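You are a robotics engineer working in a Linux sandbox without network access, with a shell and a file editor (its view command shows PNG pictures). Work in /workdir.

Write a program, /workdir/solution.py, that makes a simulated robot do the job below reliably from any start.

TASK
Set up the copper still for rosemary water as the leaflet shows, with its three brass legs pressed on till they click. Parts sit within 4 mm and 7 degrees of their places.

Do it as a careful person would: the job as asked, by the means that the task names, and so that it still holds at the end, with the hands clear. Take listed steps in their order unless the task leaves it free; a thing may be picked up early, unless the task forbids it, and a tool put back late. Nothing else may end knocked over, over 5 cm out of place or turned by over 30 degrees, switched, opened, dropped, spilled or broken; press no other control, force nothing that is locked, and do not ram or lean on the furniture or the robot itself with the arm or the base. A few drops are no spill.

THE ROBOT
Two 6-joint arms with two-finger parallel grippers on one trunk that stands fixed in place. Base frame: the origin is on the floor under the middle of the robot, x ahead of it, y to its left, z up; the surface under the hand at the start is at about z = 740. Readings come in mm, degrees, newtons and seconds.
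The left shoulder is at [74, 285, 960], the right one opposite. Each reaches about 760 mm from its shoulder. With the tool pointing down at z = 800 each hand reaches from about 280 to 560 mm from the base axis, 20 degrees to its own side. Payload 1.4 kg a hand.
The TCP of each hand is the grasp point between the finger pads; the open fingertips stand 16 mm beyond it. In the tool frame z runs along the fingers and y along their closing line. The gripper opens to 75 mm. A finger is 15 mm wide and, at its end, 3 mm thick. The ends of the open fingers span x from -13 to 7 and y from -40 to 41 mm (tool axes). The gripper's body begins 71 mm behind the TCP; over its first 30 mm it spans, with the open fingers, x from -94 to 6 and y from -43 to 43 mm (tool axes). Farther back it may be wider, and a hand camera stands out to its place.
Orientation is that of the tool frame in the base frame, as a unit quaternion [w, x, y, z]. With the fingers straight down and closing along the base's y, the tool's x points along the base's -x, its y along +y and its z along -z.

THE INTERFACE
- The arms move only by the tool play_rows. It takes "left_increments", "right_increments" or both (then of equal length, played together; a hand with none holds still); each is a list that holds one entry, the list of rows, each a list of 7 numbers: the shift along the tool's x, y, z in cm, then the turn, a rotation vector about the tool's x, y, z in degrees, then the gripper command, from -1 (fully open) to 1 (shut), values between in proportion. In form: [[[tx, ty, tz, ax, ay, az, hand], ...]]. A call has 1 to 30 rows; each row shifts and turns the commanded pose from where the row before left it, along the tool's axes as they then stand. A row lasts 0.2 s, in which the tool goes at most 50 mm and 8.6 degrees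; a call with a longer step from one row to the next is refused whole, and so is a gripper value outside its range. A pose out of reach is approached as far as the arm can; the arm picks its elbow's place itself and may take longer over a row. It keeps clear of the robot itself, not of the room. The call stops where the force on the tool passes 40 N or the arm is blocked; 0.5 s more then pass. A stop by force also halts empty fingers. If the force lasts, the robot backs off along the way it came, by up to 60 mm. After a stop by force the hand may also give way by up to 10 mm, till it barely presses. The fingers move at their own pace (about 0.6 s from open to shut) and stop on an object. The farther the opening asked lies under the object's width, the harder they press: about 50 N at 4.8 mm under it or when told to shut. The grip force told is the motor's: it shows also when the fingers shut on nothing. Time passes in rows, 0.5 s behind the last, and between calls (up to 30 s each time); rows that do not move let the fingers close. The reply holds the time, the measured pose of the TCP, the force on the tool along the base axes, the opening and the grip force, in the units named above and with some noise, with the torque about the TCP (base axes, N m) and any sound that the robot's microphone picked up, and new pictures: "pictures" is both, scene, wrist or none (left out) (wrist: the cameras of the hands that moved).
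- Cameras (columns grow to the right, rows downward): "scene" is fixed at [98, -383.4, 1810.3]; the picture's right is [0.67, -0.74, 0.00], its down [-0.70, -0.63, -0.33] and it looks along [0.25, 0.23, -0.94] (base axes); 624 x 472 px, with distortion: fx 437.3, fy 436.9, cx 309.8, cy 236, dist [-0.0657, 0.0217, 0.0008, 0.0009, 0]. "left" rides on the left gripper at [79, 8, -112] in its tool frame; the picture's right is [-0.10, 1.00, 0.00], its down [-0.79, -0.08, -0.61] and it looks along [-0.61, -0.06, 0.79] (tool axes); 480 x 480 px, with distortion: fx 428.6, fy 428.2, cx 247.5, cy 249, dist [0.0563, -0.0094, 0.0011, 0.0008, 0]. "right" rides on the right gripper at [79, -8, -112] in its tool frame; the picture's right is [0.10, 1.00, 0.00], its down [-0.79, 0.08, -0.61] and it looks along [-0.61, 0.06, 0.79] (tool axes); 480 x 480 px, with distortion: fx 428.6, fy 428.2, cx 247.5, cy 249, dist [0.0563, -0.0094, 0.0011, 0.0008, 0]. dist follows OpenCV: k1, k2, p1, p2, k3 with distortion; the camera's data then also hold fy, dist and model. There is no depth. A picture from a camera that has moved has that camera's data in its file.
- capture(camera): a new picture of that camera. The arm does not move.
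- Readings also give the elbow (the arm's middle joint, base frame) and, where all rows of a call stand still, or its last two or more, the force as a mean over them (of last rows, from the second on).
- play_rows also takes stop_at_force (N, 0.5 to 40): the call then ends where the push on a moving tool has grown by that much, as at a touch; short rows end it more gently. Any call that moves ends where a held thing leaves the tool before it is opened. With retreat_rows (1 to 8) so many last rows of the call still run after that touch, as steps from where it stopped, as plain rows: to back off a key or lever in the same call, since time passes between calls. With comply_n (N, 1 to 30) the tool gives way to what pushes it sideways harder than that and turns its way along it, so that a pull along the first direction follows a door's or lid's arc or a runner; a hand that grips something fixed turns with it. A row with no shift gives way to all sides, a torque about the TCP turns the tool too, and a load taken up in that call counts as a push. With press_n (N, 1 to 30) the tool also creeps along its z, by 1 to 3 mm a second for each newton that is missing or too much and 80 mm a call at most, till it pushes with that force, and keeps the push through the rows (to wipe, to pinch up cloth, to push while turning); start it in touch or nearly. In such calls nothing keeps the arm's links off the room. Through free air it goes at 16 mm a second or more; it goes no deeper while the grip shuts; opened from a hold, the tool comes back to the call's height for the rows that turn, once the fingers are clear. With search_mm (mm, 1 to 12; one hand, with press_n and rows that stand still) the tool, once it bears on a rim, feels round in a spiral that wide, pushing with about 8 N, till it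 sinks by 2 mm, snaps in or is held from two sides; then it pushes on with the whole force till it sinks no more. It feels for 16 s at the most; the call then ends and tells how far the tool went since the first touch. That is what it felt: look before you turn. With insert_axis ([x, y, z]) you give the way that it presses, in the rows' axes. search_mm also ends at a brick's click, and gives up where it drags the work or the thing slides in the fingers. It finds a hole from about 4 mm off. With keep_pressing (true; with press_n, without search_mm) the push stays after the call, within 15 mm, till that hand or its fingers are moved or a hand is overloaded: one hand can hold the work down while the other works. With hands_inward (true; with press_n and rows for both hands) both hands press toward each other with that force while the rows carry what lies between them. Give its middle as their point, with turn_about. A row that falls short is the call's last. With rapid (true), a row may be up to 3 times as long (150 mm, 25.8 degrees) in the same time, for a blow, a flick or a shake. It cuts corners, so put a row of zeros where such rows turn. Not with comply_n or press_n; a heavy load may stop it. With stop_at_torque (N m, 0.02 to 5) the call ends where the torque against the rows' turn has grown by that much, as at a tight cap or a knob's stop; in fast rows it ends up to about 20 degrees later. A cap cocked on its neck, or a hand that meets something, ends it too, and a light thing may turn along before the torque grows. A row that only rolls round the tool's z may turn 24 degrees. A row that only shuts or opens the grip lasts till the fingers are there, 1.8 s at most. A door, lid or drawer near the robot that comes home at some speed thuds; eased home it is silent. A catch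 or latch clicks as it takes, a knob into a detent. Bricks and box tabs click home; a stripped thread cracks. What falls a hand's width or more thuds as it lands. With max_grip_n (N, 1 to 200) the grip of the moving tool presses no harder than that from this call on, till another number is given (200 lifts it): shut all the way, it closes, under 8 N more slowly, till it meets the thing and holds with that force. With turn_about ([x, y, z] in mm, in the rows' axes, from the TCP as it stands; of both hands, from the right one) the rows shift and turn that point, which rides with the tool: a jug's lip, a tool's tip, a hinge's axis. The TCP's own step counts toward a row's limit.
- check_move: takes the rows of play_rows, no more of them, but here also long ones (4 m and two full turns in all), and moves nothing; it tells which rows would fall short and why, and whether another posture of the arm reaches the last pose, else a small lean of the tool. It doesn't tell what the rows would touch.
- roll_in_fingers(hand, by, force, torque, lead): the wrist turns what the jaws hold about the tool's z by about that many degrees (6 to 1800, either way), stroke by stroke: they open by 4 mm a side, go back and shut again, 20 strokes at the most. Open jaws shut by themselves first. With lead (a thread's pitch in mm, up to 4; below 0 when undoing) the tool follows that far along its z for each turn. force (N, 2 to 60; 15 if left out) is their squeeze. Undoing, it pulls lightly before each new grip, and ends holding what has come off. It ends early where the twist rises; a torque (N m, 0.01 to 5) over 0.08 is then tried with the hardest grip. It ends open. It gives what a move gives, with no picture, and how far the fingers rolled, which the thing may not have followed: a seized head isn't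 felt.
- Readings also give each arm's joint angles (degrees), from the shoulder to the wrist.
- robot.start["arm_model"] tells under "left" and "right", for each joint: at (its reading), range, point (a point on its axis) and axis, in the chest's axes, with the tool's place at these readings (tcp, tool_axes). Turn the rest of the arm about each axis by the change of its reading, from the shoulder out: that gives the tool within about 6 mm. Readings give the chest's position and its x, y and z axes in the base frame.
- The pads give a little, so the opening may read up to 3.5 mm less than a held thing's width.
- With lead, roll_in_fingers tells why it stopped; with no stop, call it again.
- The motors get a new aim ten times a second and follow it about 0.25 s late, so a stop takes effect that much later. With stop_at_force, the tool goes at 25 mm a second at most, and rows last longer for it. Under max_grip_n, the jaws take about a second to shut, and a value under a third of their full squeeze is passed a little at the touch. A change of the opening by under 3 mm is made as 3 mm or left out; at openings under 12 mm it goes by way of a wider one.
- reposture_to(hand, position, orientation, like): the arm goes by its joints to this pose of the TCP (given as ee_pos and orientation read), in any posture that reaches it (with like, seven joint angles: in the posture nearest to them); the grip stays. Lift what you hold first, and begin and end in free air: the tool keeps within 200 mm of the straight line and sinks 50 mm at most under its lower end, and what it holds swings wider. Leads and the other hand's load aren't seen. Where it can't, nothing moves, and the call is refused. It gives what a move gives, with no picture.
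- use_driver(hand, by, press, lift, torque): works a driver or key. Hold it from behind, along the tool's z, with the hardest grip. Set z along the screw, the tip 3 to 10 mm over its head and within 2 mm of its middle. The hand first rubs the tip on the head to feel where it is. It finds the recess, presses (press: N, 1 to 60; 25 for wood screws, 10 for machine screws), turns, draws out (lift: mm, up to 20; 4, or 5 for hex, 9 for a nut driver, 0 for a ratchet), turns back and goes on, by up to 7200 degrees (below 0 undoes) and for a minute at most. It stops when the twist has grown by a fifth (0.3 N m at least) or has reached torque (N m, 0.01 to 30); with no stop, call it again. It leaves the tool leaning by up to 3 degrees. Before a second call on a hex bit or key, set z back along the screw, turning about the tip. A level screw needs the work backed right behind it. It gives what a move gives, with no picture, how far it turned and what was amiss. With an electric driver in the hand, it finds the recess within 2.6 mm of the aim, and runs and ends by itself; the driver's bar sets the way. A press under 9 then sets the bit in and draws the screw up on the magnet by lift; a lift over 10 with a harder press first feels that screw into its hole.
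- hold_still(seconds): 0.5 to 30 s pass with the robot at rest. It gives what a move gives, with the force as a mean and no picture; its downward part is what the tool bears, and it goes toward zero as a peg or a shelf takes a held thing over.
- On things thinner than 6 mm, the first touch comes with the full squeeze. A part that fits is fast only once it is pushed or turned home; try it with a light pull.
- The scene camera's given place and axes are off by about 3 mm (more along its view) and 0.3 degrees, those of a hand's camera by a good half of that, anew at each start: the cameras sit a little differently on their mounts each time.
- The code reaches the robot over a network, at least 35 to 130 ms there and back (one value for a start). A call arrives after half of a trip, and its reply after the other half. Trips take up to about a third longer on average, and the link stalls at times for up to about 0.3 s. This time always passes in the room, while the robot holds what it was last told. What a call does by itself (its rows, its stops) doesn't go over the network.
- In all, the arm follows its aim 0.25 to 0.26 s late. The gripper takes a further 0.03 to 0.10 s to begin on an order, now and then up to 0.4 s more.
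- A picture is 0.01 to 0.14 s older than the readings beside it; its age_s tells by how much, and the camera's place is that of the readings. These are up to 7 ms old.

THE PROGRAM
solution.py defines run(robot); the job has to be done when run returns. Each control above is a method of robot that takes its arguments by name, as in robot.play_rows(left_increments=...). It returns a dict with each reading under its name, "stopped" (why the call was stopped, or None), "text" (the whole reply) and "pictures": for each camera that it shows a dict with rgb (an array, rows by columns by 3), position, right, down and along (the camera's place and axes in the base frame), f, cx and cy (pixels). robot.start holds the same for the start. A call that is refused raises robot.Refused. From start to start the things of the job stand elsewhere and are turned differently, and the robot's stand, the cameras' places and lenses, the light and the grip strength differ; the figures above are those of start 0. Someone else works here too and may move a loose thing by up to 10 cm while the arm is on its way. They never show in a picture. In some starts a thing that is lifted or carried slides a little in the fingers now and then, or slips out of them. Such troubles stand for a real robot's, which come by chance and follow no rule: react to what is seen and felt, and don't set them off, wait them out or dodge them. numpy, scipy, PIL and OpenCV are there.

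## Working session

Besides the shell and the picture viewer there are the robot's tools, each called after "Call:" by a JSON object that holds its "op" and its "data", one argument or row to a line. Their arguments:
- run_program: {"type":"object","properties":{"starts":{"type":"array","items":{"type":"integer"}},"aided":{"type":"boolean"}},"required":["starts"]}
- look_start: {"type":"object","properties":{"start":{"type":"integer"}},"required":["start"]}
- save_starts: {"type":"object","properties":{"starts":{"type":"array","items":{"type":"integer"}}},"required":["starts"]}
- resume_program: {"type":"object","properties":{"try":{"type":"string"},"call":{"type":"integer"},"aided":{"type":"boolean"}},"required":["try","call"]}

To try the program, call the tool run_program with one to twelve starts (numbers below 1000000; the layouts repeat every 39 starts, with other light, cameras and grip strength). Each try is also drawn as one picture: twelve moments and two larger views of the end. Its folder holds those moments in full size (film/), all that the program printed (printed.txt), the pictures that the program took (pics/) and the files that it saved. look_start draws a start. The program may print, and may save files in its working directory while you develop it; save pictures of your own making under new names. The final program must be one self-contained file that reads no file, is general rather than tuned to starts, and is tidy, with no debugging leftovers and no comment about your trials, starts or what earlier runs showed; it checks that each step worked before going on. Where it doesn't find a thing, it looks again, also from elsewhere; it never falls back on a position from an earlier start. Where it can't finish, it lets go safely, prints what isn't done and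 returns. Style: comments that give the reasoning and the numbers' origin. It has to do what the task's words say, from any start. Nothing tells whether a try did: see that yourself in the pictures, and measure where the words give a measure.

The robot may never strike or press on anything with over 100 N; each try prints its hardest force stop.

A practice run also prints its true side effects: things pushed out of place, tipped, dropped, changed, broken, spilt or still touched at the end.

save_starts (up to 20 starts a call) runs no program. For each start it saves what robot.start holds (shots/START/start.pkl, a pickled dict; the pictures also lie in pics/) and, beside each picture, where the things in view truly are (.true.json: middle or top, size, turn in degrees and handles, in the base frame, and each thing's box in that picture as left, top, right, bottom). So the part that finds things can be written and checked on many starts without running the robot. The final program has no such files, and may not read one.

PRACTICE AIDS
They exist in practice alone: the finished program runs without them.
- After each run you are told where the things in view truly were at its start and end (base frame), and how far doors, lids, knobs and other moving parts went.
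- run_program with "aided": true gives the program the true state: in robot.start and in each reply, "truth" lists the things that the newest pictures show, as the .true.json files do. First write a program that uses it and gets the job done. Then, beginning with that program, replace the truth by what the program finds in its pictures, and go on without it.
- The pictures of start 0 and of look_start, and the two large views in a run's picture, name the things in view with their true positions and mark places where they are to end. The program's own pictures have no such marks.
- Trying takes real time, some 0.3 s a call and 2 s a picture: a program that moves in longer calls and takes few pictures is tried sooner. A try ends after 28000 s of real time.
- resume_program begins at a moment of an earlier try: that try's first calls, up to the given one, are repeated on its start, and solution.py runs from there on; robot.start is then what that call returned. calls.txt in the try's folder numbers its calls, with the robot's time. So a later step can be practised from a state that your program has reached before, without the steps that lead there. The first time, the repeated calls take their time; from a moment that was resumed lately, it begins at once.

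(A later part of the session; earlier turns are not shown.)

```bash
cd /workdir; cat src/f_arm.py
```

```text
# ----------------------------------------------------------------------------------------------
# One arm: where it truly is, and how to get it somewhere in spite of its soft, sticky joints.
# ----------------------------------------------------------------------------------------------
class Trouble(Exception):
    """Something did not go as planned; the step looks again and tries anew."""


class Arm(Frame):
    """The frame is the tool's true pose. "Joints" are true angles, "motors" are as they are read."""
    # A joint's true angle is its reading plus five terms; their usual sizes and spreads:
    ERRORS = np.array([[0, 0, 0, 0, 0, 0],                      # a fixed offset
                       [0, 0.05, 0.1, 0.4, 0.7, 0.5],           # sag for each N m of weight
                       [0.17, 0.03, 0, 0.02, 0.06, 0.04],       # play, trailing the last motion
                       [0, 0, 0, 0, 0, 0],                      # play, leaning with the weight
                       [0, 0, 0, 0, 0, 0]])                     # the rest, which drifts as it moves
    SPREADS = np.array([[0.6, 1, 1, 3, 2, 2.5], [0.001, 0.06, 0.1, 0.4, 0.6, 0.6], [0.07, 0.04, 0.04, 0.05, 0.07, 0.07],
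                        [0.001, 0.001, 0.001, 0.1, 0.1, 0.1], [0.05, 0.04, 0.04, 0.08, 0.08, 0.08]])
    DRAG = np.array([0.25, 0.8, 0.6, 0.55, 0.55, 0.45])         # degrees that a sliding joint trails its aim
    # How much the middle and the width of each dead band change from one posture to another.
    LAG_DRIFT = np.array([[0.03, 0.15, 0.15, 0.15, 0.07, 0.04], [0.03, 0.08, 0.08, 0.06, 0.04, 0.03]]).T
    SPRINGS = np.array([80, 80, 80, 10, 10, 10])                # N m a radian by which a joint is off its aim
    OPEN = 75

    def __init__(self, robot, belief, side):
        self.robot, self.side, self.opening = robot, side, self.OPEN
        self.held = self.grasp = None
        super().__init__(belief, Frame(belief, None, SHOULDER[side], [4, 4, 4, 0.4, 1.2, 0.1]), None,
                         self.SPREADS.ravel())
        # The hand is off by degrees and yet only by millimetres: with each degree at joint 4 the
        # whole arm lies 4.7 mm farther ahead.
        tie = np.eye(len(belief.cov))
        tie[self.parent.slots[0], self.slots[3]] = 4.7
        belief.cov = tie @ belief.cov @ tie.T
        self.errors, self.play, self.motors = self.ERRORS.copy(), np.zeros(6), None
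        self.lag, self.lag_cov = np.c_[np.zeros(6), self.DRAG], np.tile(np.diag([0.2, 0.2]) ** 2, (6, 1, 1))
        self.read(robot.start)
        data = robot.start["pictures"].get(side) or robot.capture(camera=side)["pictures"][side]
        axes = Rotation.from_matrix(np.array([data["right"], data["down"], data["along"]]).T).as_matrix()
        mount = inv(SHOULDER[side] @ forward(self.motors)[0]) @ pose(axes, data["position"])
        self.camera, self.lens = Frame(belief, self, mount, [1.5, 1.5, 1.5, 0.2, 0.2, 0.2]), Lens(data)
        self.relax()

    def terms(self, q, play):
        torque, ones = gravity_torques(q), np.ones_like(q)
        return np.stack([ones, torque, -play * ones, np.tanh(torque / 0.05), ones], -2)

    def absorb(self, step):
        self.errors += step.reshape(5, 6)
        self.joints = self.motors + np.sum(self.now * self.errors, 0)
        self.local = forward(self.joints)[0]

    def jacobian(self):
        J = self.parent.jacobian()
        J[:, self.slots] += np.tile(adjoint(self.parent.pose) @ twists(self.joints), 5) * self.now.ravel()
        return J

    def read(self, reply):
        """Joint angles and tool pose are both rounded; together they give the motors more finely."""
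        self.reply, get = reply, lambda name: np.array(reply[f"{self.side}_{name}"], float)
        q = np.delete(get("joint angles"), 2)
        q = q * [-1, 1, 1, 1, -1, -1] + [0, 0, 0, 0, 180, 0] if self.side == "left" else q
        T = inv(SHOULDER[self.side]) @ pose(Rotation.from_quat(np.roll(get("orientation"), -1)).as_matrix(),
                                            get("ee_pos"))
        J = adjoint(inv(T)) @ twists(q)
        q = q + np.linalg.solve(J.T @ J + 2 * np.eye(6), J.T @ gap(forward(q)[0], T))
        moved = q - (q if self.motors is None else self.motors)
        self.motors, self.width, self.force = q, float(get("gripper_width")), get("force")
        self.play = np.clip(self.play + moved / np.maximum(self.errors[2], 0.05), -1, 1)
        self.now = self.terms(q, self.play)
        kept, drift = np.exp(-norm(moved) / 25), self.slots[24:]
        self.belief.cov[drift] *= kept
        self.belief.cov[:, drift] *= kept
        self.belief.cov[drift, drift] += (1 - kept ** 2) * self.SPREADS[4] ** 2
        self.absorb(np.r_[np.zeros(24), (kept - 1) * self.errors[4]])

    def solve(self, T):
        return inverse(inv(self.parent.pose) @ T)

    def tool_at(self, q):
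        return self.parent.pose @ forward(q)[0]

    def slack(self, q):
        """Degrees left to the nearest joint's end."""
        q = q - (self.joints - self.motors)
        return np.nan_to_num(np.minimum(q - LOW, HIGH - q).min(-1), nan=-99)

    def relax(self):
        """Aim at where the arm is. Rows are steps from the aim, which is unknown at first and after a stop."""
        self.aim = forward(self.motors)[0]
        T = SHOULDER[self.side] @ self.aim
        try:
            self.read(self.robot.reposture_to(
                hand=self.side, position=T[:3, 3].tolist(), like=list(self.reply[f"{self.side}_joint angles"]),
                orientation=np.roll(Rotation.from_matrix(T[:3, :3]).as_quat(), 1).tolist()))
        except self.robot.Refused:
            pass

    def send(self, aims, **options):
        """Play a row for each aim of the motors (more, where a step would be too long). Gives what was said."""
        steps, said = [], ""
        for T in forward(np.clip(aims, LOW + 0.3, HIGH - 0.3))[0]:
            whole = gap(self.aim, T)
            parts = int(max(norm(whole[:3]) / 48, norm(whole[3:]) / 8.3)) + 1
            between = stepped(self.aim, whole * np.linspace(0, 1, parts + 1)[:, None])
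            steps.extend(gap(between[:-1], between[1:]))
            self.aim = T
        rows = np.c_[np.array(steps) * [0.1, 0.1, 0.1, 1, 1, 1], np.full(len(steps), 1 - 2 * self.opening / self.OPEN)]
        for first in range(0, len(rows), 30):
            self.read(self.robot.play_rows(**{f"{self.side}_increments": [rows[first:first + 30].tolist()]}, **options))
            said += self.reply["text"]
            if self.reply["stopped"]:
                why = self.reply["stopped"]
                self.relax()
                raise Trouble(f"the {self.side} arm stopped: {why}")
        return said

    def follow(self, path, free=True, **options):
        """Lead the joints along a path, a row for each entry.

        Each aim lies ahead of its joint by the lag that friction needs; a joint that is to stay gets
        an aim in the middle of its dead band. Moves through free air teach the lag."""
        steps = np.diff(path, axis=0, prepend=self.joints[None])
        moving, start = abs(steps).sum(0) > 0.06, self.motors
        sense = np.sign(steps + 1e-3 * steps.sum(0)) * moving
        aims = path - np.sum(self.terms(path, sense) * self.errors, -2)
        aims = np.where(moving, aims, start) + self.lag[:, 0] + sense * self.lag[:, 1]
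        said = self.send(aims, **options)
        # A joint that slid, whether meant to or not, is now at that side of its dead band; but after
        # a brisk last step it may have overshot.
        moved = self.motors - start
        sense = np.where(moving, sense[-1], np.sign(moved))
        h, slid = np.c_[np.ones(6), sense], (sense * moved > np.where(moving, 0.25, 0.12)) & free
        self.lag_cov += self.LAG_DRIFT[:, None] ** 2 * np.eye(2) * min(1, 0.05 + norm(moved) / 30)
        k = (self.lag_cov @ h[..., None])[..., 0]
        gain = k / (np.sum(k * h, 1) + 0.15 ** 2 + (0.25 * steps[-1]) ** 2)[:, None] * slid[:, None]
        self.lag += gain * np.clip(aims[-1] - self.motors - np.sum(h * self.lag, 1), -0.7, 0.7)[:, None]
        self.lag[:, 1] = np.clip(self.lag[:, 1], 0.5 * self.DRAG, 2 * self.DRAG)
        self.lag_cov -= gain[:, :, None] * k[:, None, :]
        return said

    def swing_to(self, q, speed):
        """Straight in joint space at up to `speed` mm a row, easing in and out."""
        T = forward(np.linspace(self.joints, q, 9))[0]
        steps = norm(gap(T[:-1], T[1:]).reshape(8, 2, 3)).max(0) * 8
        rows = max(1.5 * steps[0] / speed, steps[1] / 5, min(abs(q - self.joints).max() / 2, 24))
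        t = np.linspace(0, 1, 5 + int(rows))[1:, None]
        self.follow(self.joints + (q - self.joints) * (0.1 * t + 0.9 * t * t * (3 - 2 * t)))

    def line(self, T, speed):
        whole = gap(self.pose, T)
        shares = np.linspace(0, 1, 3 + int(max(norm(whole[:3]) / speed, norm(whole[3:]) / 4)))[1:, None]
        path = self.solve(stepped(self.pose, whole * shares))
        if self.slack(path).min() < 0:
            raise Trouble(f"the {self.side} arm does not reach")
        return path

    def glide(self, T, speed=6, free=True):
        """Take the tool straight to T."""
        return self.follow(self.line(T, speed), free)

    # ---- setting a held part down to half a millimetre ----
    # Straight down, only joints 2 to 4 turn. The others are set beforehand and then stay stuck.
    def fit(self, q, T, free):
        """Joints that bring the held part to T by turning only the `free` ones, and by how much they miss."""
        kind, q = self.held.kind, q.copy()
        # A degree of tilt harms a fit like 0.4 mm; a turn counts by how far it shifts pins and holes.
        weights = np.array([1, 1, 1, 0.4, 0.4, 0.8 * RAD * kind.shape.radius * (kind.folds > 1)])
        for _ in range(3):
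            now = self.tool_at(q) @ self.held.local
            J = (adjoint(inv(now) @ self.parent.pose) @ twists(q))[:, free] * weights[:, None]
            miss = gap(now, T) * weights
            change = np.linalg.solve(J.T @ J + 0.005 * np.eye(len(free)), J.T @ miss)
            q[free] += change
        return q, norm(miss - J @ change)

    def plumb(self, T, free, speed=3, learn=True):
        whole = T[:3, 3] - self.held.pose[:3, 3]
        path = [self.joints]
        for share in np.linspace(1, 0, 3 + int(norm(whole) / speed))[1:]:
            path.append(self.fit(path[-1], shifted(T, -share * whole[2] * Z - share ** 3 * whole * [1, 1, 0]), free)[0])
        return self.follow(np.array(path[1:]), learn)

    def trim(self, T):
        """Set joints 1, 5 and 6 for bringing the part to T.

        A joint breaks loose with a jerk, so it cannot make a small step: it takes a run-up instead.
        Where it stops is partly chance, so as few joints as will do are turned, until it is right."""
        scatter = {0: 0.5, 4: 0.35, 5: 0.1}        # mm at the part
        sets = [list(some) for count in (1, 2, 3) for some in itertools.combinations(scatter, count)]
        lead = np.zeros(6)
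        for attempt in range(7):
            if self.fit(self.joints, T, UPRIGHT)[1] < 0.4 + 0.05 * attempt:
                return
            fits = [self.fit(self.joints, T, some + UPRIGHT) for some in sets]
            costs = [norm([miss, *(scatter[j] for j in some)]) + 0.04 * norm(q - self.joints)
                     for some, (q, miss) in zip(sets, fits)]
            some, q = sets[np.argmin(costs)], fits[np.argmin(costs)][0]
            goal, run_up = self.joints.copy(), np.zeros(6)
            goal[some], run_up[some] = q[some] + lead[some], np.array([0.9, 0, 0, 0, 1.5, 2.5])[some]
            if np.any((goal - self.joints)[some] < run_up[some]):
                self.follow(np.linspace(self.joints, goal - run_up, 4)[1:])
            start = np.where(run_up > 0, np.minimum(self.joints, goal - 0.3), self.joints)
            self.follow(np.linspace(start, np.where(run_up > 0, goal, start), 5)[1:])
            lead[some] += 0.6 * (q - self.joints)[some]

    def push(self, force):
        """Press on with the held part. Each joint's aim leads by as much as its spring needs for its
        share of the force, so that the push is straight; a lower aim for the tool would push askew."""
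        lever = adjoint(pose(p=-self.held.pose[:3, 3]) @ self.parent.pose) @ twists(self.joints)
        torques = force @ lever[:3] / RAD / 1000
        lead = torques / self.SPRINGS / RAD + self.lag[:, 0] + np.tanh(torques / 0.1) * self.lag[:, 1]
        return self.send(np.linspace(inverse(self.aim), self.motors + lead, 4)[1:])

    def load(self, thing, grasp=None):
        """A new weight in the hand shifts the lags, which have to be learnt again."""
        self.held, self.grasp = thing, grasp
        self.lag_cov[UPRIGHT] += np.diag([0.4, 0.1]) ** 2

    def grip(self, opening, force=200):
        self.opening = opening
        self.send(inverse(self.aim)[None].repeat(2, 0), max_grip_n=force)

    def picture(self):
        """A row that stands still lets the arm settle, and gives the readings with the picture."""
        self.send(inverse(self.aim)[None], pictures="wrist")
        return Picture(self.reply["pictures"][self.side], self.camera.local, round(self.width))

    def body(self, q=None):
        """The arm as (shape, pose) pairs, for the other one to keep clear of and not to look through."""
        tool, points, _ = forward(self.joints if q is None else q)
        points = apply(self.parent.pose, points)
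        return [(hand_shape(round(self.width)), self.parent.pose @ tool)] + [
            (LINKS[j - 1], pose(swing(Z, points[j + 1] - points[j]), points[j])) for j in (1, 2, 3)]


UPRIGHT = [1, 2, 3]     # the joints that move in the arm's upright plane
LINKS = [Shape(rod(-r * Z, (length + r) * Z, r, OTHER)) for length, r in ((264, 48), (252, 50), (74, 42))]
```

```bash
cd /workdir; cat src/g_cell.py src/h_plan.py
```

```text
# ----------------------------------------------------------------------------------------------
# The cell: both arms and all things; looking at them and moving among them.
# ----------------------------------------------------------------------------------------------
class NoWay(Trouble):
    """A move could not be planned; nothing has moved."""


class Thing(Frame):
    def __init__(self, belief, kind, T, spread):
        super().__init__(belief, None, T, spread)
        self.kind, self.shape = kind, kind.shape

    @property
    def middle(self):
        return apply(self.pose, self.shape.centre)


class Cell:
    MARGIN = 25         # mm kept free on the way: the arm strays by up to 10 mm, things are known to 5

    def __init__(self, robot):
        self.belief, self.things, self.board, self.plinth = Belief(), [], None, None
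        self.arms = [Arm(robot, self.belief, side) for side in ("left", "right")]
        self.placed, self.keep_out = {}, []
        self.random = np.random.default_rng(0)

    def other(self, arm):
        return self.arms[arm is self.arms[0]]

    def add(self, kind, T, spread):
        self.things.append(Thing(self.belief, kind, T, spread))
        return self.things[-1]

    def loose(self):
        return [thing for thing in self.things if thing.kind.grips and thing not in self.placed.values()]

    def scene(self, without=()):
        """(shape, pose) of the table and all that is on it, but for some things."""
        return [(t.shape, t.pose) for t in self.things if t not in without] + (
            [(TABLE_SHAPE, self.board.pose)] if self.board else [])

    def fixed(self, without=()):
        return self.scene(without) + [(STAND, np.eye(4)), (AROUND, self.board.pose) if self.board else (FAR_HALF, np.eye(4))]

    def in_view(self, arm, without=()):
        return self.scene(without) + [(STAND, np.eye(4))] + self.other(arm).body()

    def obstacles(self, arm):
        return self.fixed((arm.held,)) + self.other(arm).body() + self.keep_out

    # ---- seeing ----
    def sight(self, arm, picture, thing):
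        to_camera, cov = inv(arm.camera.pose), self.belief.relation(thing, arm.camera)[1]
        others = [(shape, to_camera @ T) for shape, T in self.in_view(arm, (thing,))]
        fit = functools.partial(Sighting, picture, thing.shape, to_camera @ thing.pose, cov, others)
        best = fit()
        for _ in range(3):      # from far off a fit can catch on a part of the outline only
            if best.visible and best.quality < 0.62 and best.doubt > 2.5:
                best = max(best, fit(self.random.multivariate_normal(np.zeros(6), cov)), key=lambda s: s.quality)
        return best

    def accept(self, arm, thing, sighting):
        self.belief.learn(thing, arm.camera, sighting.pose, sighting.information)

    def look(self, arm, *things, picture=None):
        """Learn from a new picture. Tells for each thing that is in view whether it was found."""
        picture, found = picture or arm.picture(), {}
        for thing in things:
            sighting = self.sight(arm, picture, thing)
            if not sighting.visible:
                continue
            if sighting.quality < 0.45 or sighting.surprise > 25:
                # It may have slipped or been pushed. Believe that if it explains the picture better.
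                before = self.belief.cov.copy()
                thing.doubt([6, 6, 0, 0, 0, 3] if thing.kind is PLINTH else [5, 5, 4, 7, 7, 7 * thing.kind.folds / 3],
                            pose(p=thing.shape.centre))
                moved = self.sight(arm, picture, thing)
                if moved.quality > max(sighting.quality + 0.1 * (sighting.surprise < 25) - 0.02, 0.42):
                    sighting = moved
                else:
                    self.belief.cov = before
            if sighting.quality > 0.33 and sighting.surprise < 40:
                self.accept(arm, thing, sighting)
                found[thing] = True
            elif len(sighting.outline) > 3 * Sighting.FEWEST:
                found[thing] = False
        return found

    # ---- keeping clear ----
    def balls(self, arm, q, opening, load=False):
        T, points, axes = forward(q)
        hand = hand_balls(round(opening))
        if load and arm.held:
            skin = apply(arm.held.local, arm.held.shape.skin)
            hand = np.r_[hand, np.c_[skin, np.full(len(skin), 2)]]
        links, radii = link_balls(points, axes)
        centres = np.concatenate([apply(T, hand[:, :3]), links], -2)
        return apply(arm.parent.pose, centres), np.r_[hand[:, 3], radii]

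    def clearance(self, arm, q, scene, opening=None, load=False, reach=MARGIN):
        """The least gap (up to `reach`) between the arm and the scene, for each row of joint angles."""
        centres, radii = self.balls(arm, q, arm.width if opening is None else opening, load)
        gaps = np.full(len(q), float(reach))
        for group in (radii <= 12, (radii > 12) & (radii < 35), radii >= 35):
            free = distance_to(scene, centres[:, group], reach + radii[group].max()) - radii[group]
            gaps = np.minimum(gaps, free.min(1))
        # The hand's plate and camera against the arm's own links, which it comes near to by design.
        hand, links = (radii > 12) & (radii < 30), slice(-10, -2)
        own = norm(centres[:, hand, None] - centres[:, None, links]) - radii[hand, None] - radii[links]
        return np.minimum(gaps, 3 * own.min((1, 2)))

    def route(self, arm, goal):
        """Joint angles to pass on a clear way to `goal`, the shortest through a random road map."""
        if arm.slack(goal) < 0:
            raise NoWay(f"the {arm.side} arm does not reach")
        scene, ends = self.obstacles(arm), np.array([arm.joints, goal])
        marks = np.array([[0, 0, 0], [80, 0, -110], [-44, 0, -240]])        # fingers, camera, wrist
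        tight = self.clearance(arm, ends, scene, load=True) - 1.5
        end_marks = apply(arm.tool_at(ends), marks)

        def clear(q, margin):
            # Close to either end the way may be as tight as that end is.
            away = norm(apply(arm.tool_at(q), marks)[:, None] - end_marks).max(-1)
            needed = np.minimum((tight + 0.2 * away).min(1), margin - 1)
            return self.clearance(arm, q, scene, load=True) >= needed

        def length(a, b):
            return norm((a - b) * [7, 7, 5, 4, 3, 2])       # about mm for each degree

        tools = arm.tool_at(ends)
        exits = arm.solve(np.concatenate([shifted(tools @ on(0, 0, -back), up * Z)
                                          for back, up in ((0, 50), (0, 110), (0, 170), (50, 0), (50, 60), (100, 60))]))
        exits = exits[arm.slack(exits) > 3]
        for count, margin in ((0, self.MARGIN), (50, self.MARGIN), (80, 17), (200, 11)):
            share = self.random.choice([0, 0, 0.25, 0.5, 0.75, 1, 1], (count, 1))
            size = self.random.uniform(0.15, 1.3, (count, 1))
            change = size * self.random.normal([0, -28, 5, 0, 0, 0], [12, 14, 22, 16, 8, 10], (count, 6))
            change[:, 3] -= change[:, 1] + change[:, 2]         # the tool keeps about its pitch
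            nodes = np.r_[exits, np.clip(ends[0] + share * (goal - ends[0]) + change, LOW + 8, HIGH - 8)]
            nodes = np.r_[ends, nodes[clear(nodes, margin)]] if count else ends
            costs, checked = length(nodes[:, None], nodes) + 60, set()
            for _ in range(1 + 2 * count):
                before, way = dijkstra(costs, indices=0, return_predecessors=True)[1], [1]
                while way[0] > 0:
                    way.insert(0, before[way[0]])
                if way[0] < 0:
                    break
                for a, b in set(zip(way, way[1:])) - checked:
                    between = np.linspace(nodes[a], nodes[b], 4 + int(length(nodes[a], nodes[b]) / 14))[1:-1]
                    if not clear(between, margin).all():
                        costs[a, b] = costs[b, a] = 0
                        break
                    checked.add((a, b))
                else:
                    return nodes[way[1:]]
        raise NoWay(f"no clear way for the {arm.side} arm")

    def travel(self, arm, goal):
        for q in self.route(arm, goal):
            arm.swing_to(q, 32 if arm.held else 45)

    def widest(self, arm, q, grasp, without):
        """The opening for a grasp at these joint angles: wide, unless that gets near something."""
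        openings = np.linspace(grasp.loose, grasp.gape, 3)
        gaps = [self.clearance(arm, q, self.fixed(without), opening, reach=5).min() for opening in openings]
        return openings[np.argmax(gaps + openings / 8)]

    def park(self, arm):
        """Folded back over its own side of the platform, out of the other arm's way."""
        goal = np.array([15.0 if arm.side == "left" else -15.0, -15, 95, 70, 90, 0])
        if abs(arm.joints - goal).max() > 3:
            self.travel(arm, goal)

    def viewpoint(self, arm, target, distances, elevations, wish=lambda sight, q: 0, without=(), spins=(0,)):
        """Joint angles from which the camera sees `target` in the half that the fingers leave free.

        `wish` gives a cost for each direction from the target to the camera and its joint angles."""
        azimuth, elevation, distance, spin = grid(np.arange(0, 360, 12), elevations, distances, spins)
        sight = direction(azimuth, elevation)
        ray = arm.camera.local[:3, :3] @ arm.lens.rays(arm.lens.size * [0.5, 0.33])
        level = pose(about(Z, azimuth + 180) @ about(Y, elevation - 90) @ DOWN @ about(Z, spin) @ swing(ray, Z),
                     target + distance[:, None] * sight)
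        q = arm.solve(level @ pose(p=-arm.camera.local[:3, 3]))
        cost = wish(sight, q) + distance / 100 + norm(q - arm.joints) / 200 + np.maximum(12 - arm.slack(q), 0) / 6
        blocked = trace([(shape, shifted(T, -target)) for shape, T in self.in_view(arm, without)], sight)[0] < distance
        order = [i for i in np.argsort(cost + 5 * blocked) if arm.slack(q[i]) > 4]
        scene = self.obstacles(arm)
        for first in range(0, len(order), 40):
            some = order[first:first + 40]
            for i in np.array(some)[self.clearance(arm, q[some], scene, load=True) > self.MARGIN - 5]:
                yield q[i]

    def visit(self, arm, choices):
        """Go to the first of these joint angles that there is a way to."""
        for q in itertools.islice(choices, 4):
            with contextlib.suppress(NoWay):
                self.travel(arm, q)
                return True
        return False


# ----------------------------------------------------------------------------------------------
# Choosing hand and grasp. A grasp is a pose of the tool in the part's frame; each is tried at all
# TURNS about the part's axis, where the part is and where it is to go.
# ----------------------------------------------------------------------------------------------
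TURNS = pose(about(Z, np.arange(0, 360, 15)))
STANDOFF = 45       # mm back along the fingers, from where a grasp begins and where it ends
PAD = np.array([(x, 0, z) for z in np.arange(-5, 15.1) for x in np.arange(-22, 6.1)
                if np.interp(-z, -FINGER[:, 0], FINGER[:, 1]) <= x])


class Grasp:
    """The pads reach down to the foot of a zone and lie evenly about the part's axis (or its wall)."""

    def __init__(self, kind, zone, pitch, shallow):
        low, top, self.width, self.offset = zone
        self.gape = min(self.width + 16, Arm.OPEN)      # 8 mm off each side: several times the arm's error
        self.loose = min(self.width + 9, Arm.OPEN)      # where there is less room
        R = about(Y, -pitch) @ DOWN
        pad = PAD @ R.T
        bearing = pad[pad[:, 2] - pad[:, 2].min() <= top - low]
        self.tools = TURNS @ pose(R, (-bearing[:, 0].mean(), self.offset, low - pad[:, 2].min()))
        self.tools = shifted(self.tools, TURNS[:, :3, 0] * -shallow * np.sign(pitch))
        self.fits = np.ones(len(TURNS), bool)           # only the pads may touch the part
        for opening, back in ((self.width + 5, 0), (self.gape, 0), (self.gape, 15), (self.gape, 30)):
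            balls = hand_balls(round(opening))
            gaps = distance_to([(kind.shape, np.eye(4))], apply(self.tools @ on(0, 0, -back), balls[:, :3]), 40)
            self.fits &= np.all(gaps - balls[:, 3] > np.where(balls[:, 3] < 12, 1, 4), 1)
        # From a little off upright the hand's camera sees the part and its seat best.
        self.cost = min(abs(pitch - 15), 75) / 50 + 0.7 * (pitch < 0) + 0.7 * kind.grips.index(zone) + shallow / 5
        self.pitch, self.middle = pitch, (low + top) / 2


@functools.lru_cache(maxsize=None)
def grasps(kind):
    every = [Grasp(kind, zone, pitch, shallow) for zone in kind.grips
             for pitch in range(-130, 151, 10)
             for shallow in ((0, 5) if abs(pitch) >= 45 and kind.lies else (0,))]
    return [grasp for grasp in every if grasp.fits.any()]


class Planner(Cell):
    def effort(self, arm, tools, opening, rise, without):
        """A cost for each tool pose, also standing off and raised by `rise`; infinite where it cannot be."""
        q = arm.solve(np.stack([tools, tools @ on(0, 0, -STANDOFF), shifted(tools, rise * Z)]))
        slack = arm.slack(q).min(0)
        # Near a joint's end, with the elbow straight or with the wrist folded, small corrections fail.
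        cost = (np.maximum(20 - slack, 0) / 10 + np.maximum(55 - q[..., 2].min(0), 0) / 15
                + (abs(q[0, :, 4] - 90) / 50) ** 2 + abs(q[0, :, 5]) / 150)
        cost[(slack < 5) | ~(q[..., 2].min(0) > 24)] = np.inf
        floor = self.scene([t for t in self.things if t is not self.board])
        rest = [piece for piece in self.fixed((self.board, *without)) if piece[0] is not TABLE_SHAPE]
        for pieces, weight, keys in ((floor, 1.5, q[:1]), (rest, 6, q)):
            for key in keys:
                rows = np.flatnonzero(np.isfinite(cost))
                if len(rows):
                    gaps = self.clearance(arm, key[rows], pieces, opening, reach=15)
                    cost[rows] += np.where(gaps > 0.7, weight / len(keys) / np.maximum(gaps, 0.1), np.inf)
        return cost

    def efforts(self, arm, thing, T, rise):
        """The cost of each grasp at each turn, were the thing at T."""
        every = grasps(thing.kind)
        openings = np.array([grasp.loose for grasp in every])
        tools, cost = np.array([grasp.tools for grasp in every]), np.full((len(every), len(TURNS)), np.inf)
        for opening in set(openings):
            rows = np.array([grasp.fits for grasp in every]) & (openings == opening)[:, None]
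            cost[rows] = self.effort(arm, T @ tools[rows], opening, rise, (thing,))
        return cost + np.array([grasp.cost for grasp in every])[:, None] / 2

    def floor_at(self, point):
        for thing, top in ((self.plinth, BOARD_TOP + 20), (self.board, BOARD_TOP)):
            if np.all(abs(apply(inv(thing.pose), point)[:2]) < thing.shape.high[:2]):
                return top
        return TABLE_TOP

    def spots(self, thing):
        """Poses on free parts of the board where a thing can be put down, to be grasped anew."""
        kind = thing.kind
        points = apply(self.board.pose, np.stack(grid(np.arange(-120, 121, 20), np.arange(-360, 361, 20), [30]), 1))
        room = distance_to(self.scene((thing, self.board))[:-1], points, 90) - kind.shape.radius
        room = np.minimum(room, distance_to([(HOLDERS, self.board.pose)], points - 15 * Z, 90) - kind.shape.radius)
        turns = [np.eye(3)] * kind.stands + [about(Z, yaw) @ about(X, tilt) for tilt in kind.lies[:1]
                                             for yaw in range(0, 360, 45)]
        for _ in range(6):
            best = points[room.argmax()]
            if room.max() < 12:
                break
            room[norm(points - best) < 110] = 0
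            for R in turns:
                yield pose(R, np.r_[(best - R @ kind.shape.centre)[:2], BOARD_TOP - kind.lowest(R)])

    def plan(self, thing, seat, rise, shunned=()):
        """The first leg of the cheapest way to the seat: cost, arm, grasp, turn, and the pose to bring it to."""
        alike = len(TURNS) // thing.kind.folds if thing.kind.folds else 1
        every, places, tables = grasps(thing.kind), [thing.pose, seat], []
        for more in ((), self.spots(thing)):
            places += more
            for i in range(len(tables), len(places)):
                tables.append([self.efforts(arm, thing, places[i], rise if i == 1 else 30) for arm in self.arms])
                for arm, grasp in shunned if i == 0 else ():
                    near = [other.width == grasp.width and abs(other.pitch - grasp.pitch) < 15 for other in every]
                    tables[0][self.arms.index(arm)][near] += 1
            # By place, arm, grasp and class of turns: turns between which the part looks alike count as one.
            costs = np.array(tables).reshape(len(places), 2, len(tables[0][0]), -1, alike).min(3)
            legs = np.array([(start + costs).min((1, 2, 3)) for start in costs]) + 3
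            totals, before = dijkstra(np.where(np.isfinite(legs), legs, 0), indices=0, return_predecessors=True)
            if totals[1] < 8:
                break
        if before[1] < 0:
            raise NoWay(f"no hand can bring the {thing.kind.name} to its place")
        goal = 1
        while before[goal]:
            goal = before[goal]
        a, g, c = np.unravel_index((costs[0] + costs[goal]).argmin(), costs[0].shape)
        turn, end = (c + alike * tables[i][a][g, c::alike].argmin() for i in (0, goal))
        spot = None if goal == 1 else places[goal] @ TURNS[end] @ inv(TURNS[turn])
        return totals[1], self.arms[a], every[g], turn, spot
```

```bash
cd /workdir; cat src/i_survey.py src/e_belief.py exp/hook.py
```

```text
# ----------------------------------------------------------------------------------------------
# Finding things: the plinth, then by it the arms' errors, then the board, then the parts.
# ----------------------------------------------------------------------------------------------
def overlapping(a, b):
    """Whether two (kind, pose) would be the same object."""
    centres = [apply(T, kind.shape.centre) for kind, T in (a, b)]
    return norm((centres[0] - centres[1])[:2]) < 0.6 * (a[0].shape.high[1] + b[0].shape.high[1]) + 4


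class Surveyor(Planner):
    def view(self, arm, target, wish=lambda sight, q: 0):
        """Look down at a point from high enough to pass over whatever is not known yet."""
        self.park(self.other(arm))
        choices = self.viewpoint(arm, target, (290, 340, 400, 470), (40, 50, 60, 70, 80), lambda sight, q: (
            wish(sight, q) + 3 * (1 - sight[:, 2]) + abs(q[:, 5]) / 100), (self.plinth,))
        if not self.visit(arm, choices):
            return []
        picture = arm.picture()
        if self.plinth:
            self.look(arm, self.plinth, picture=picture)
        return [View(picture, arm.camera.pose, self.fixed() * bool(self.board) + self.other(arm).body())]

    def find_plinth(self):
        """It stands level on the board, which fixes the room's height and upright for the filter."""
        plinth = self.add(PLINTH, np.eye(4), np.zeros(6))
        self.things.remove(plinth)
        for (x, y), arm in itertools.product(((480, -40), (400, -120), (560, 60), (560, -160), (400, 120)), self.arms):
            for view in self.view(arm, np.array([x, y, BOARD_TOP])):
                view.include([(TABLE_SHAPE, on(300, 0, BOARD_TOP))])
                for _, T in sorted(view.guesses(PLINTH, lambda point: BOARD_TOP), key=lambda guess: -guess[0])[:6]:
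                    plinth.reset(None, T, [20, 20, 0.3, 0.1, 0.1, 5])
                    sighting = self.sight(arm, view.picture, plinth)
                    if sighting.quality > 0.62 and len(sighting.outline) > 250:
                        plinth.doubt([300, 300, 0, 0, 0, 50])       # the guess came from this same picture
                        self.accept(arm, plinth, sighting)
                        self.things.append(plinth)
                        return plinth
        raise Trouble("the plinth is not to be seen")

    def calibrate(self, arm):
        """Six sightings of the plinth, from postures as unlike as may be, pin the arm's errors down."""
        self.park(self.other(arm))
        postures, views, missed = [arm.joints], [], 0
        for _ in range(16):
            choices = self.viewpoint(
                arm, self.plinth.middle, (290, 350, 420), (35, 50, 65, 80), spins=(-35, 0, 35), without=(self.plinth,),
                wish=lambda sight, q: -norm((q[:, None] - postures) * [1.5, 1, 1, 1, 1, 0.7]).min(1) / 25 * bool(views))
            if not self.visit(arm, choices):
                break
            postures.append(arm.joints)
            picture = arm.picture()
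            sighting = self.sight(arm, picture, self.plinth)
            if sighting.quality > 0.6 and sighting.surprise < 50:
                self.accept(arm, self.plinth, sighting)
                views, missed = views + [View(picture, arm.camera.pose, self.other(arm).body())], 0
            elif (missed := missed + 1) % 3 == 0:       # an earlier fit was wrong, or the plinth was moved
                self.belief.cov[arm.slots, arm.slots] += Arm.SPREADS.ravel() ** 2
                self.plinth.doubt([30, 30, 0, 0, 0, 5])
                views = []
            if len(views) == 6:
                return views[2:]
        raise Trouble(f"the {arm.side} hand's camera does not make out the plinth")

    def find_board(self, views):
        """The rectangle of the board's size that holds the most of its colour; it lies square to the robot."""
        for arm, sign in zip(self.arms[::-1], (-1, 1)):
            for ahead in (-130, 20):
                views += self.view(arm, self.plinth.middle + [ahead, 380 * sign, 0])
        x, y = np.arange(100, 800, 4), np.arange(-700, 700, 4)
        points = np.stack(grid(x, y, [BOARD_TOP]), 1)
        votes, counts = np.zeros((2, len(points)))
        for view in views:
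            at = apply(inv(view.camera), points)
            uv = view.picture.project(at)
            seen = view.picture.clear(uv) & (at[:, 2] > 50) & (norm(at) < 700)
            mat, table = (view.picture.likeness(np.full(len(uv), material), uv) for material in (MAT, TABLE))
            votes, counts = votes + seen * (mat - table), counts + seen
        size = (BOARD.shape.high[1::-1] / 2).round().astype(int) + 1
        total = cv2.blur((votes / np.maximum(counts, 1)).reshape(len(x), len(y)), tuple(size), borderType=0)
        T = pose(p=points[total.argmax()] - 8 * Z)
        self.board = self.add(BOARD, T, [0.5, 0.5, 0.1, 0.02, 0.02, 0.1])
        cov = np.diag([8, 8, 0.3, 0.1, 0.1, 1.5]) ** 2
        self.board.local = agree(views, BOARD, T, [(PLINTH.shape, self.plinth.pose), (TABLE_SHAPE, T)], cov)[1]
        for view in views:
            view.include(self.fixed())
        return views

    def cover(self, views, near, reach, aside):
        """More views, until they show all of the table within `reach` of a point."""
        cells = apply(self.board.pose, np.stack(grid(np.arange(-190, 290, 24), np.arange(-528, 529, 24), [35]), 1))
        cells = cells[(distance_to(self.fixed(), cells, 10) > 5) & (norm((cells - near)[:, :2]) < reach)]
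        more = []
        while True:
            for view in views + more:
                cells = cells[~view.shows(cells)]
            if not len(cells):
                return more
            arm = self.arms[not np.any(cells[:, 1] > 0)]
            own = cells[(cells[:, 1] > 0) == (arm.side == "left")]
            crowd = norm(own[:, None] - own) < 110
            target = own[crowd[crowd.sum(1).argmax()]].mean(0)
            target = own[norm(own - target).argmin()]
            toward = direction(heading(arm.parent.pose[:3, 3] - target) + aside, 55)
            more += self.view(arm, target, lambda sight, q: angle(sight, toward) / 15 * bool(aside))
            cells = cells[norm(cells - target) > 40]

    def identify(self, kinds, views):
        """Add the things of these kinds that the views show, after one more look at each from another side."""
        def choose(finds, least):
            chosen, wanted = [], list(kinds)
            for quality, kind, T in sorted(finds, key=lambda find: -find[0]):
                taken = chosen + [(t.kind, t.pose) for t in self.loose()]
                if quality > least and kind in wanted and not any(overlapping((kind, T), other) for other in taken):
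                    chosen.append((kind, T))
                    wanted.remove(kind)
            return chosen

        finds = [(quality, kind, T) for kind in dict.fromkeys(kinds) for quality, T in search(views, kind, self.floor_at)]
        likely = choose(finds, 0.3)
        for kind, T in sorted(likely, key=lambda find: find[1][1, 3]):
            target, others = apply(T, kind.shape.centre), [(k.shape, U) for k, U in likely if U is not T]
            known = [unit(view.camera[:3, 3] - target) for view in views if view.shows(target[None])[0]] or [Z]
            views += self.view(self.arms[bool(target[1] < 0)], target, lambda sight, q: (
                2 * np.isfinite(trace([(shape, shifted(U, -target)) for shape, U in others], sight)[0])
                - np.minimum(angle(sight[:, None], np.array(known)).min(1), 40) / 12))
        finds = [(kind, *agree(views[::-1], kind, T, [(k.shape, U) for k, U in likely if not overlapping((kind, T), (k, U))]))
                 for quality, kind, T in finds if quality > 0.25]
        for kind, T in choose([(quality, kind, T) for kind, quality, T in finds], 0.38):
            self.add(kind, T, np.zeros(6)).doubt([2, 2, 1.5, 3, 3, kind.folds], pose(p=kind.shape.centre))
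            kinds.remove(kind)
            for view in views:
                view.include([(kind.shape, T)])

    def locate(self, kinds, near, views=()):
        """Search for things: round a point, then all over the table, then again from either side."""
        for arm in self.arms:
            self.park(arm)
        views, self.keep_out = list(views), [(UNSEEN, np.eye(4))]
        try:
            for reach, aside in ((140, 0), (2000, 0), (2000, 50), (2000, -50))[len(kinds) > 2:]:
                if kinds:
                    views += self.cover([] if aside else views, near, reach, aside)
                    self.identify(kinds, views)
        finally:
            self.keep_out = []

    def confirm(self, things):
        """Look at things from up to three sides. Gives those that should have shown and did not."""
        failures = dict.fromkeys(things, 0)
        for thing in things:
            sides = [Z]
            while thing in failures and len(sides) < 4:
                arms = sorted(self.arms, key=lambda arm: norm(arm.parent.pose[:3, 3] - thing.middle))
                arm = next((arm for arm in arms if not arm.held), arms[0])
                self.park(self.other(arm))
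                if not self.visit(arm, self.viewpoint(
                        arm, thing.middle, (240, 300, 380), (20, 35, 50, 65, 80), without=(thing,),
                        wish=lambda sight, q: -np.minimum(angle(sight[:, None], np.array(sides)).min(1), 45) / 15)):
                    break
                sides.append(unit(arm.camera.pose[:3, 3] - thing.middle))
                for other, found in self.look(arm, *dict.fromkeys([self.plinth, *failures])).items():
                    if other in failures:
                        failures[other] += 1
                        if found:
                            del failures[other]
        return [thing for thing, count in failures.items() if count]

    def follow_plinth(self):
        """It has been shifted, with all that is on it."""
        self.plinth.doubt([50, 50, 0, 0, 0, 15])
        self.keep_out = [(UNSEEN, on(0, 0, 160))]
        try:
            for arm, aside in itertools.product(self.arms, (0, 80, -80)):
                if self.view(arm, self.plinth.middle + aside * Y) and self.belief.relation(self.plinth, self.board)[1][0, 0] < 25:
                    return
        finally:
            self.keep_out = []
        raise Trouble("the plinth is not to be seen")

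    def survey(self):
        self.keep_out = [(UNSEEN, np.eye(4))]
        self.plinth = self.placed["plinth"] = self.find_plinth()
        views = self.find_board([view for arm in self.arms for view in self.calibrate(arm)])
        self.locate([step.kind for step in STEPS], self.plinth.middle, views)


# ----------------------------------------------------------------------------------------------
# What is known: one Kalman filter over the errors of both arms, their cameras and all things.
# The readings are off by degrees, but by a few fixed causes, which sightings of the plinth reveal.
# ----------------------------------------------------------------------------------------------
class Belief:
    def __init__(self):
        self.cov, self.members = np.zeros((0, 0)), []

    def add(self, member, spread):
        self.members.append(member)
        self.cov = block_diag(self.cov, np.diag(np.square(spread)))
        return np.arange(len(self.cov) - len(spread), len(self.cov))

    def relation(self, seen, viewer, offset=np.eye(4)):
        """The matrix from all errors to the step of `seen` against `viewer`, and its covariance."""
        G = adjoint(inv(seen.pose @ offset)) @ (seen.jacobian() - viewer.jacobian())
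        return G, G @ self.cov @ G.T + 1e-6 * np.eye(6)

    def learn(self, seen, viewer, found, information):
        """Take in that `seen` is now thought to be at `found` in the viewer's frame."""
        G, S = self.relation(seen, viewer)
        PG = self.cov @ G.T
        for _ in range(3):      # repeated, since a first correction of degrees is not quite linear
            errors = PG @ np.linalg.solve(S, gap(inv(viewer.pose) @ seen.pose, found))
            for member in self.members:
                member.absorb(errors[member.slots])
        self.cov -= PG @ np.linalg.solve(np.eye(6) + information @ S, information) @ PG.T
        self.cov = (self.cov + self.cov.T) / 2


class Frame:
    """An uncertain pose that rides on a parent frame, or stands in the room (parent None)."""

    def __init__(self, belief, parent, local, spread):
        self.belief, self.parent, self.local = belief, parent, local
        self.slots = belief.add(self, spread)

    @property
    def pose(self):
        return self.local if self.parent is None else self.parent.pose @ self.local

    def jacobian(self):
        """The step of the room's frame that moves this one as each error does."""
        J = np.zeros((6, len(self.belief.cov))) if self.parent is None else self.parent.jacobian()
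        J[:, self.slots] += adjoint(self.pose)
        return J

    def absorb(self, step):
        self.local = stepped(self.local, step)

    def doubt(self, spread, at=np.eye(4)):
        """It may have moved by about this step, counted in the frame `at` that rides on it."""
        A = adjoint(at) * spread
        self.belief.cov[np.ix_(self.slots, self.slots)] += A @ A.T

    def reset(self, parent, local, spread, at=np.eye(4)):
        self.parent, self.local = parent, local
        self.belief.cov[self.slots], self.belief.cov[:, self.slots] = 0, 0
        self.doubt(spread, at)

    def attach(self, parent):
        """From now on ride on `parent`, staying where it is."""
        F = np.eye(len(self.belief.cov))
        F[self.slots] = self.belief.relation(self, parent)[0]
        self.belief.cov = F @ self.belief.cov @ F.T
        self.parent, self.local = parent, inv(parent.pose) @ self.pose


# ---------------- development hooks (not part of the final program) ----------------
import pickle, time, traceback
np.set_printoptions(precision=2,suppress=True,linewidth=200)
CAP=1600;TCAP=6;TROUBLES=[]
LOGF=open('log.txt','w');SNAPS=[];REPLIES=[]
class Wrap:
    def __init__(s,robot):
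        s._r=robot;s.start=robot.start;s.Refused=robot.Refused;s.n=0;s.last=robot.start;s.truth=[];s.note(robot.start);Wrap.me=s
    def note(s,r):
        for t in r.get('truth') or []:
            s.truth=[u for u in s.truth if not(u['name']==t['name'] and (norm(np.subtract(u['centre'],t['centre']))<20 or t['name'] not in('red seal','brass leg')))]+[t]
    def __getattr__(s,name):
        f=getattr(s._r,name)
        def g(**k):
            s.n+=1
            if s.n>CAP or len(TROUBLES)>TCAP: raise RuntimeError('dev cap')
            r=f(**k);s.last=r;s.note(r)
            REPLIES.append(dict(n=s.n,name=name,args=k,r={a:(b if a!='pictures' else {c:{x:y for x,y in d.items() if x!='rgb'} for c,d in b.items()}) for a,b in r.items()}))
            return r
        return g
def log(*a):
    w=getattr(Wrap,'me',None)
    print('[%d %.0f]'%(w.n,w.last.get('t',0)) if w else '',*a,file=LOGF,flush=True)
_pic=Arm.picture
def _picture(self):
    p=_pic(self);C=CELL[0]
    SNAPS.append(dict(n=Wrap.me.n,side=self.side,width=self.width,mount=self.camera.local.copy(),cam=self.camera.pose.copy(),tool=self.pose.copy(),
        things=[(t.kind.name,t.pose.copy()) for t in C.things],arms=[(a.pose.copy(),a.width,a.joints.copy(),a.parent.pose.copy()) for a in C.arms],sights=[],tag=TAG[0],truth=Wrap.me.last.get('truth'),grey=p.grey))
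    return p
Arm.picture=_picture;CELL=[None];TAG=['']
_init=Cell.__init__
def _cinit(self,*a): CELL[0]=self;_init(self,*a)
Cell.__init__=_cinit
_sight=Cell.sight
def _csight(self,arm,picture,thing,*a,**k):
    cov=self.belief.relation(thing,arm.camera)[1]
    S=_sight(self,arm,picture,thing,*a,**k)
    if S.visible and SNAPS:
        SNAPS[-1]['sights'].append(dict(i=self.things.index(thing) if thing in self.things else -1,name=thing.kind.name,guess=S.guess,pose=S.pose,cov=cov,q=S.quality,uv=picture.project(apply(S.pose,S.outline.local)).astype(np.float32),found=getattr(S,'found',np.zeros(len(S.outline))).astype(np.float16)))
        log('  see',arm.side[0],thing.kind.name,'q %.2f e %.2f n %d chi %.0f'%(S.quality,getattr(S,'edge',0),len(S.outline),getattr(S,'surprise',0)),S.step.round(1))
    return S
Cell.sight=_csight
_accept=Cell.accept
def _caccept(self,arm,thing,S):
    _accept(self,arm,thing,S)
    if SNAPS and SNAPS[-1]['sights']: SNAPS[-1]['sights'][-1]['taken']=True
    if SNAPS: SNAPS[-1]['cam']=arm.camera.pose.copy();SNAPS[-1]['things']=[(t.kind.name,t.pose.copy()) for t in self.things]
Cell.accept=_caccept
def dump(): pickle.dump(dict(snaps=SNAPS,replies=REPLIES,truth=Wrap.me.truth),open('log.pkl','wb'))
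NAMES={'still plinth':'plinth','copper boiler':'boiler','red seal':'seal','copper column':'column','herb basket':'herb basket','copper dome':'dome','blue bottle':'bottle','drip cone':'drip cone','cooler cradle':'cradle','copper cooler':'cooler','copper coil':'coil','arched pipe':'pipe','dial thermometer':'thermometer','brass leg':'leg','still kit board':'board'}
KINDS={k.name:k for k in list(globals().values()) if isinstance(k,Kind)}

def trace_(*a):
    log(*[np.array(x,float) if isinstance(x,tuple) else round(float(x),2) if isinstance(x,(float,np.floating)) else x for x in a])
    if a[0] in('plan',): TAG[0]=a[1]
    if a[0] in('TROUBLE',): TROUBLES.append(1);print('[%d]'%Wrap.me.n,TAG[0],a[1])
def report(C,what):
    T=Wrap.me.truth;out=[]
    for t in C.things:
        c=apply(t.pose,t.shape.centre*([0,0,1] if t.kind is CRADLE else 1));u=[u for u in T if NAMES.get(u['name'])==t.kind.name]
        if u:
            u=min(u,key=lambda u:norm(c-u['centre']));out.append('%s %s T%.0f/%.0f'%(t.kind.name[:5],(c-u['centre']).round(1),angle(t.pose[:3,2],Z),u.get('tilt',0)))
        else: out.append('%s at %s T%.0f'%(t.kind.name[:5],c.round(),angle(t.pose[:3,2],Z)))
    log(what,'cpu %.0f'%time.process_time(),len(C.things),'; '.join(out))
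_survey=Surveyor.survey
def _s(self): TAG[0]='survey';_survey(self);report(self,'SURVEY')
Surveyor.survey=_s
def run(robot):
    robot=Wrap(robot);C=Builder(robot)
    try: C.build();C.finish();print('undone:',[s.name for s in C.undone()])
    except Exception as e:
        log(traceback.format_exc());print('FAILED',TAG[0],repr(e))
    finally: report(C,'END');dump()
```

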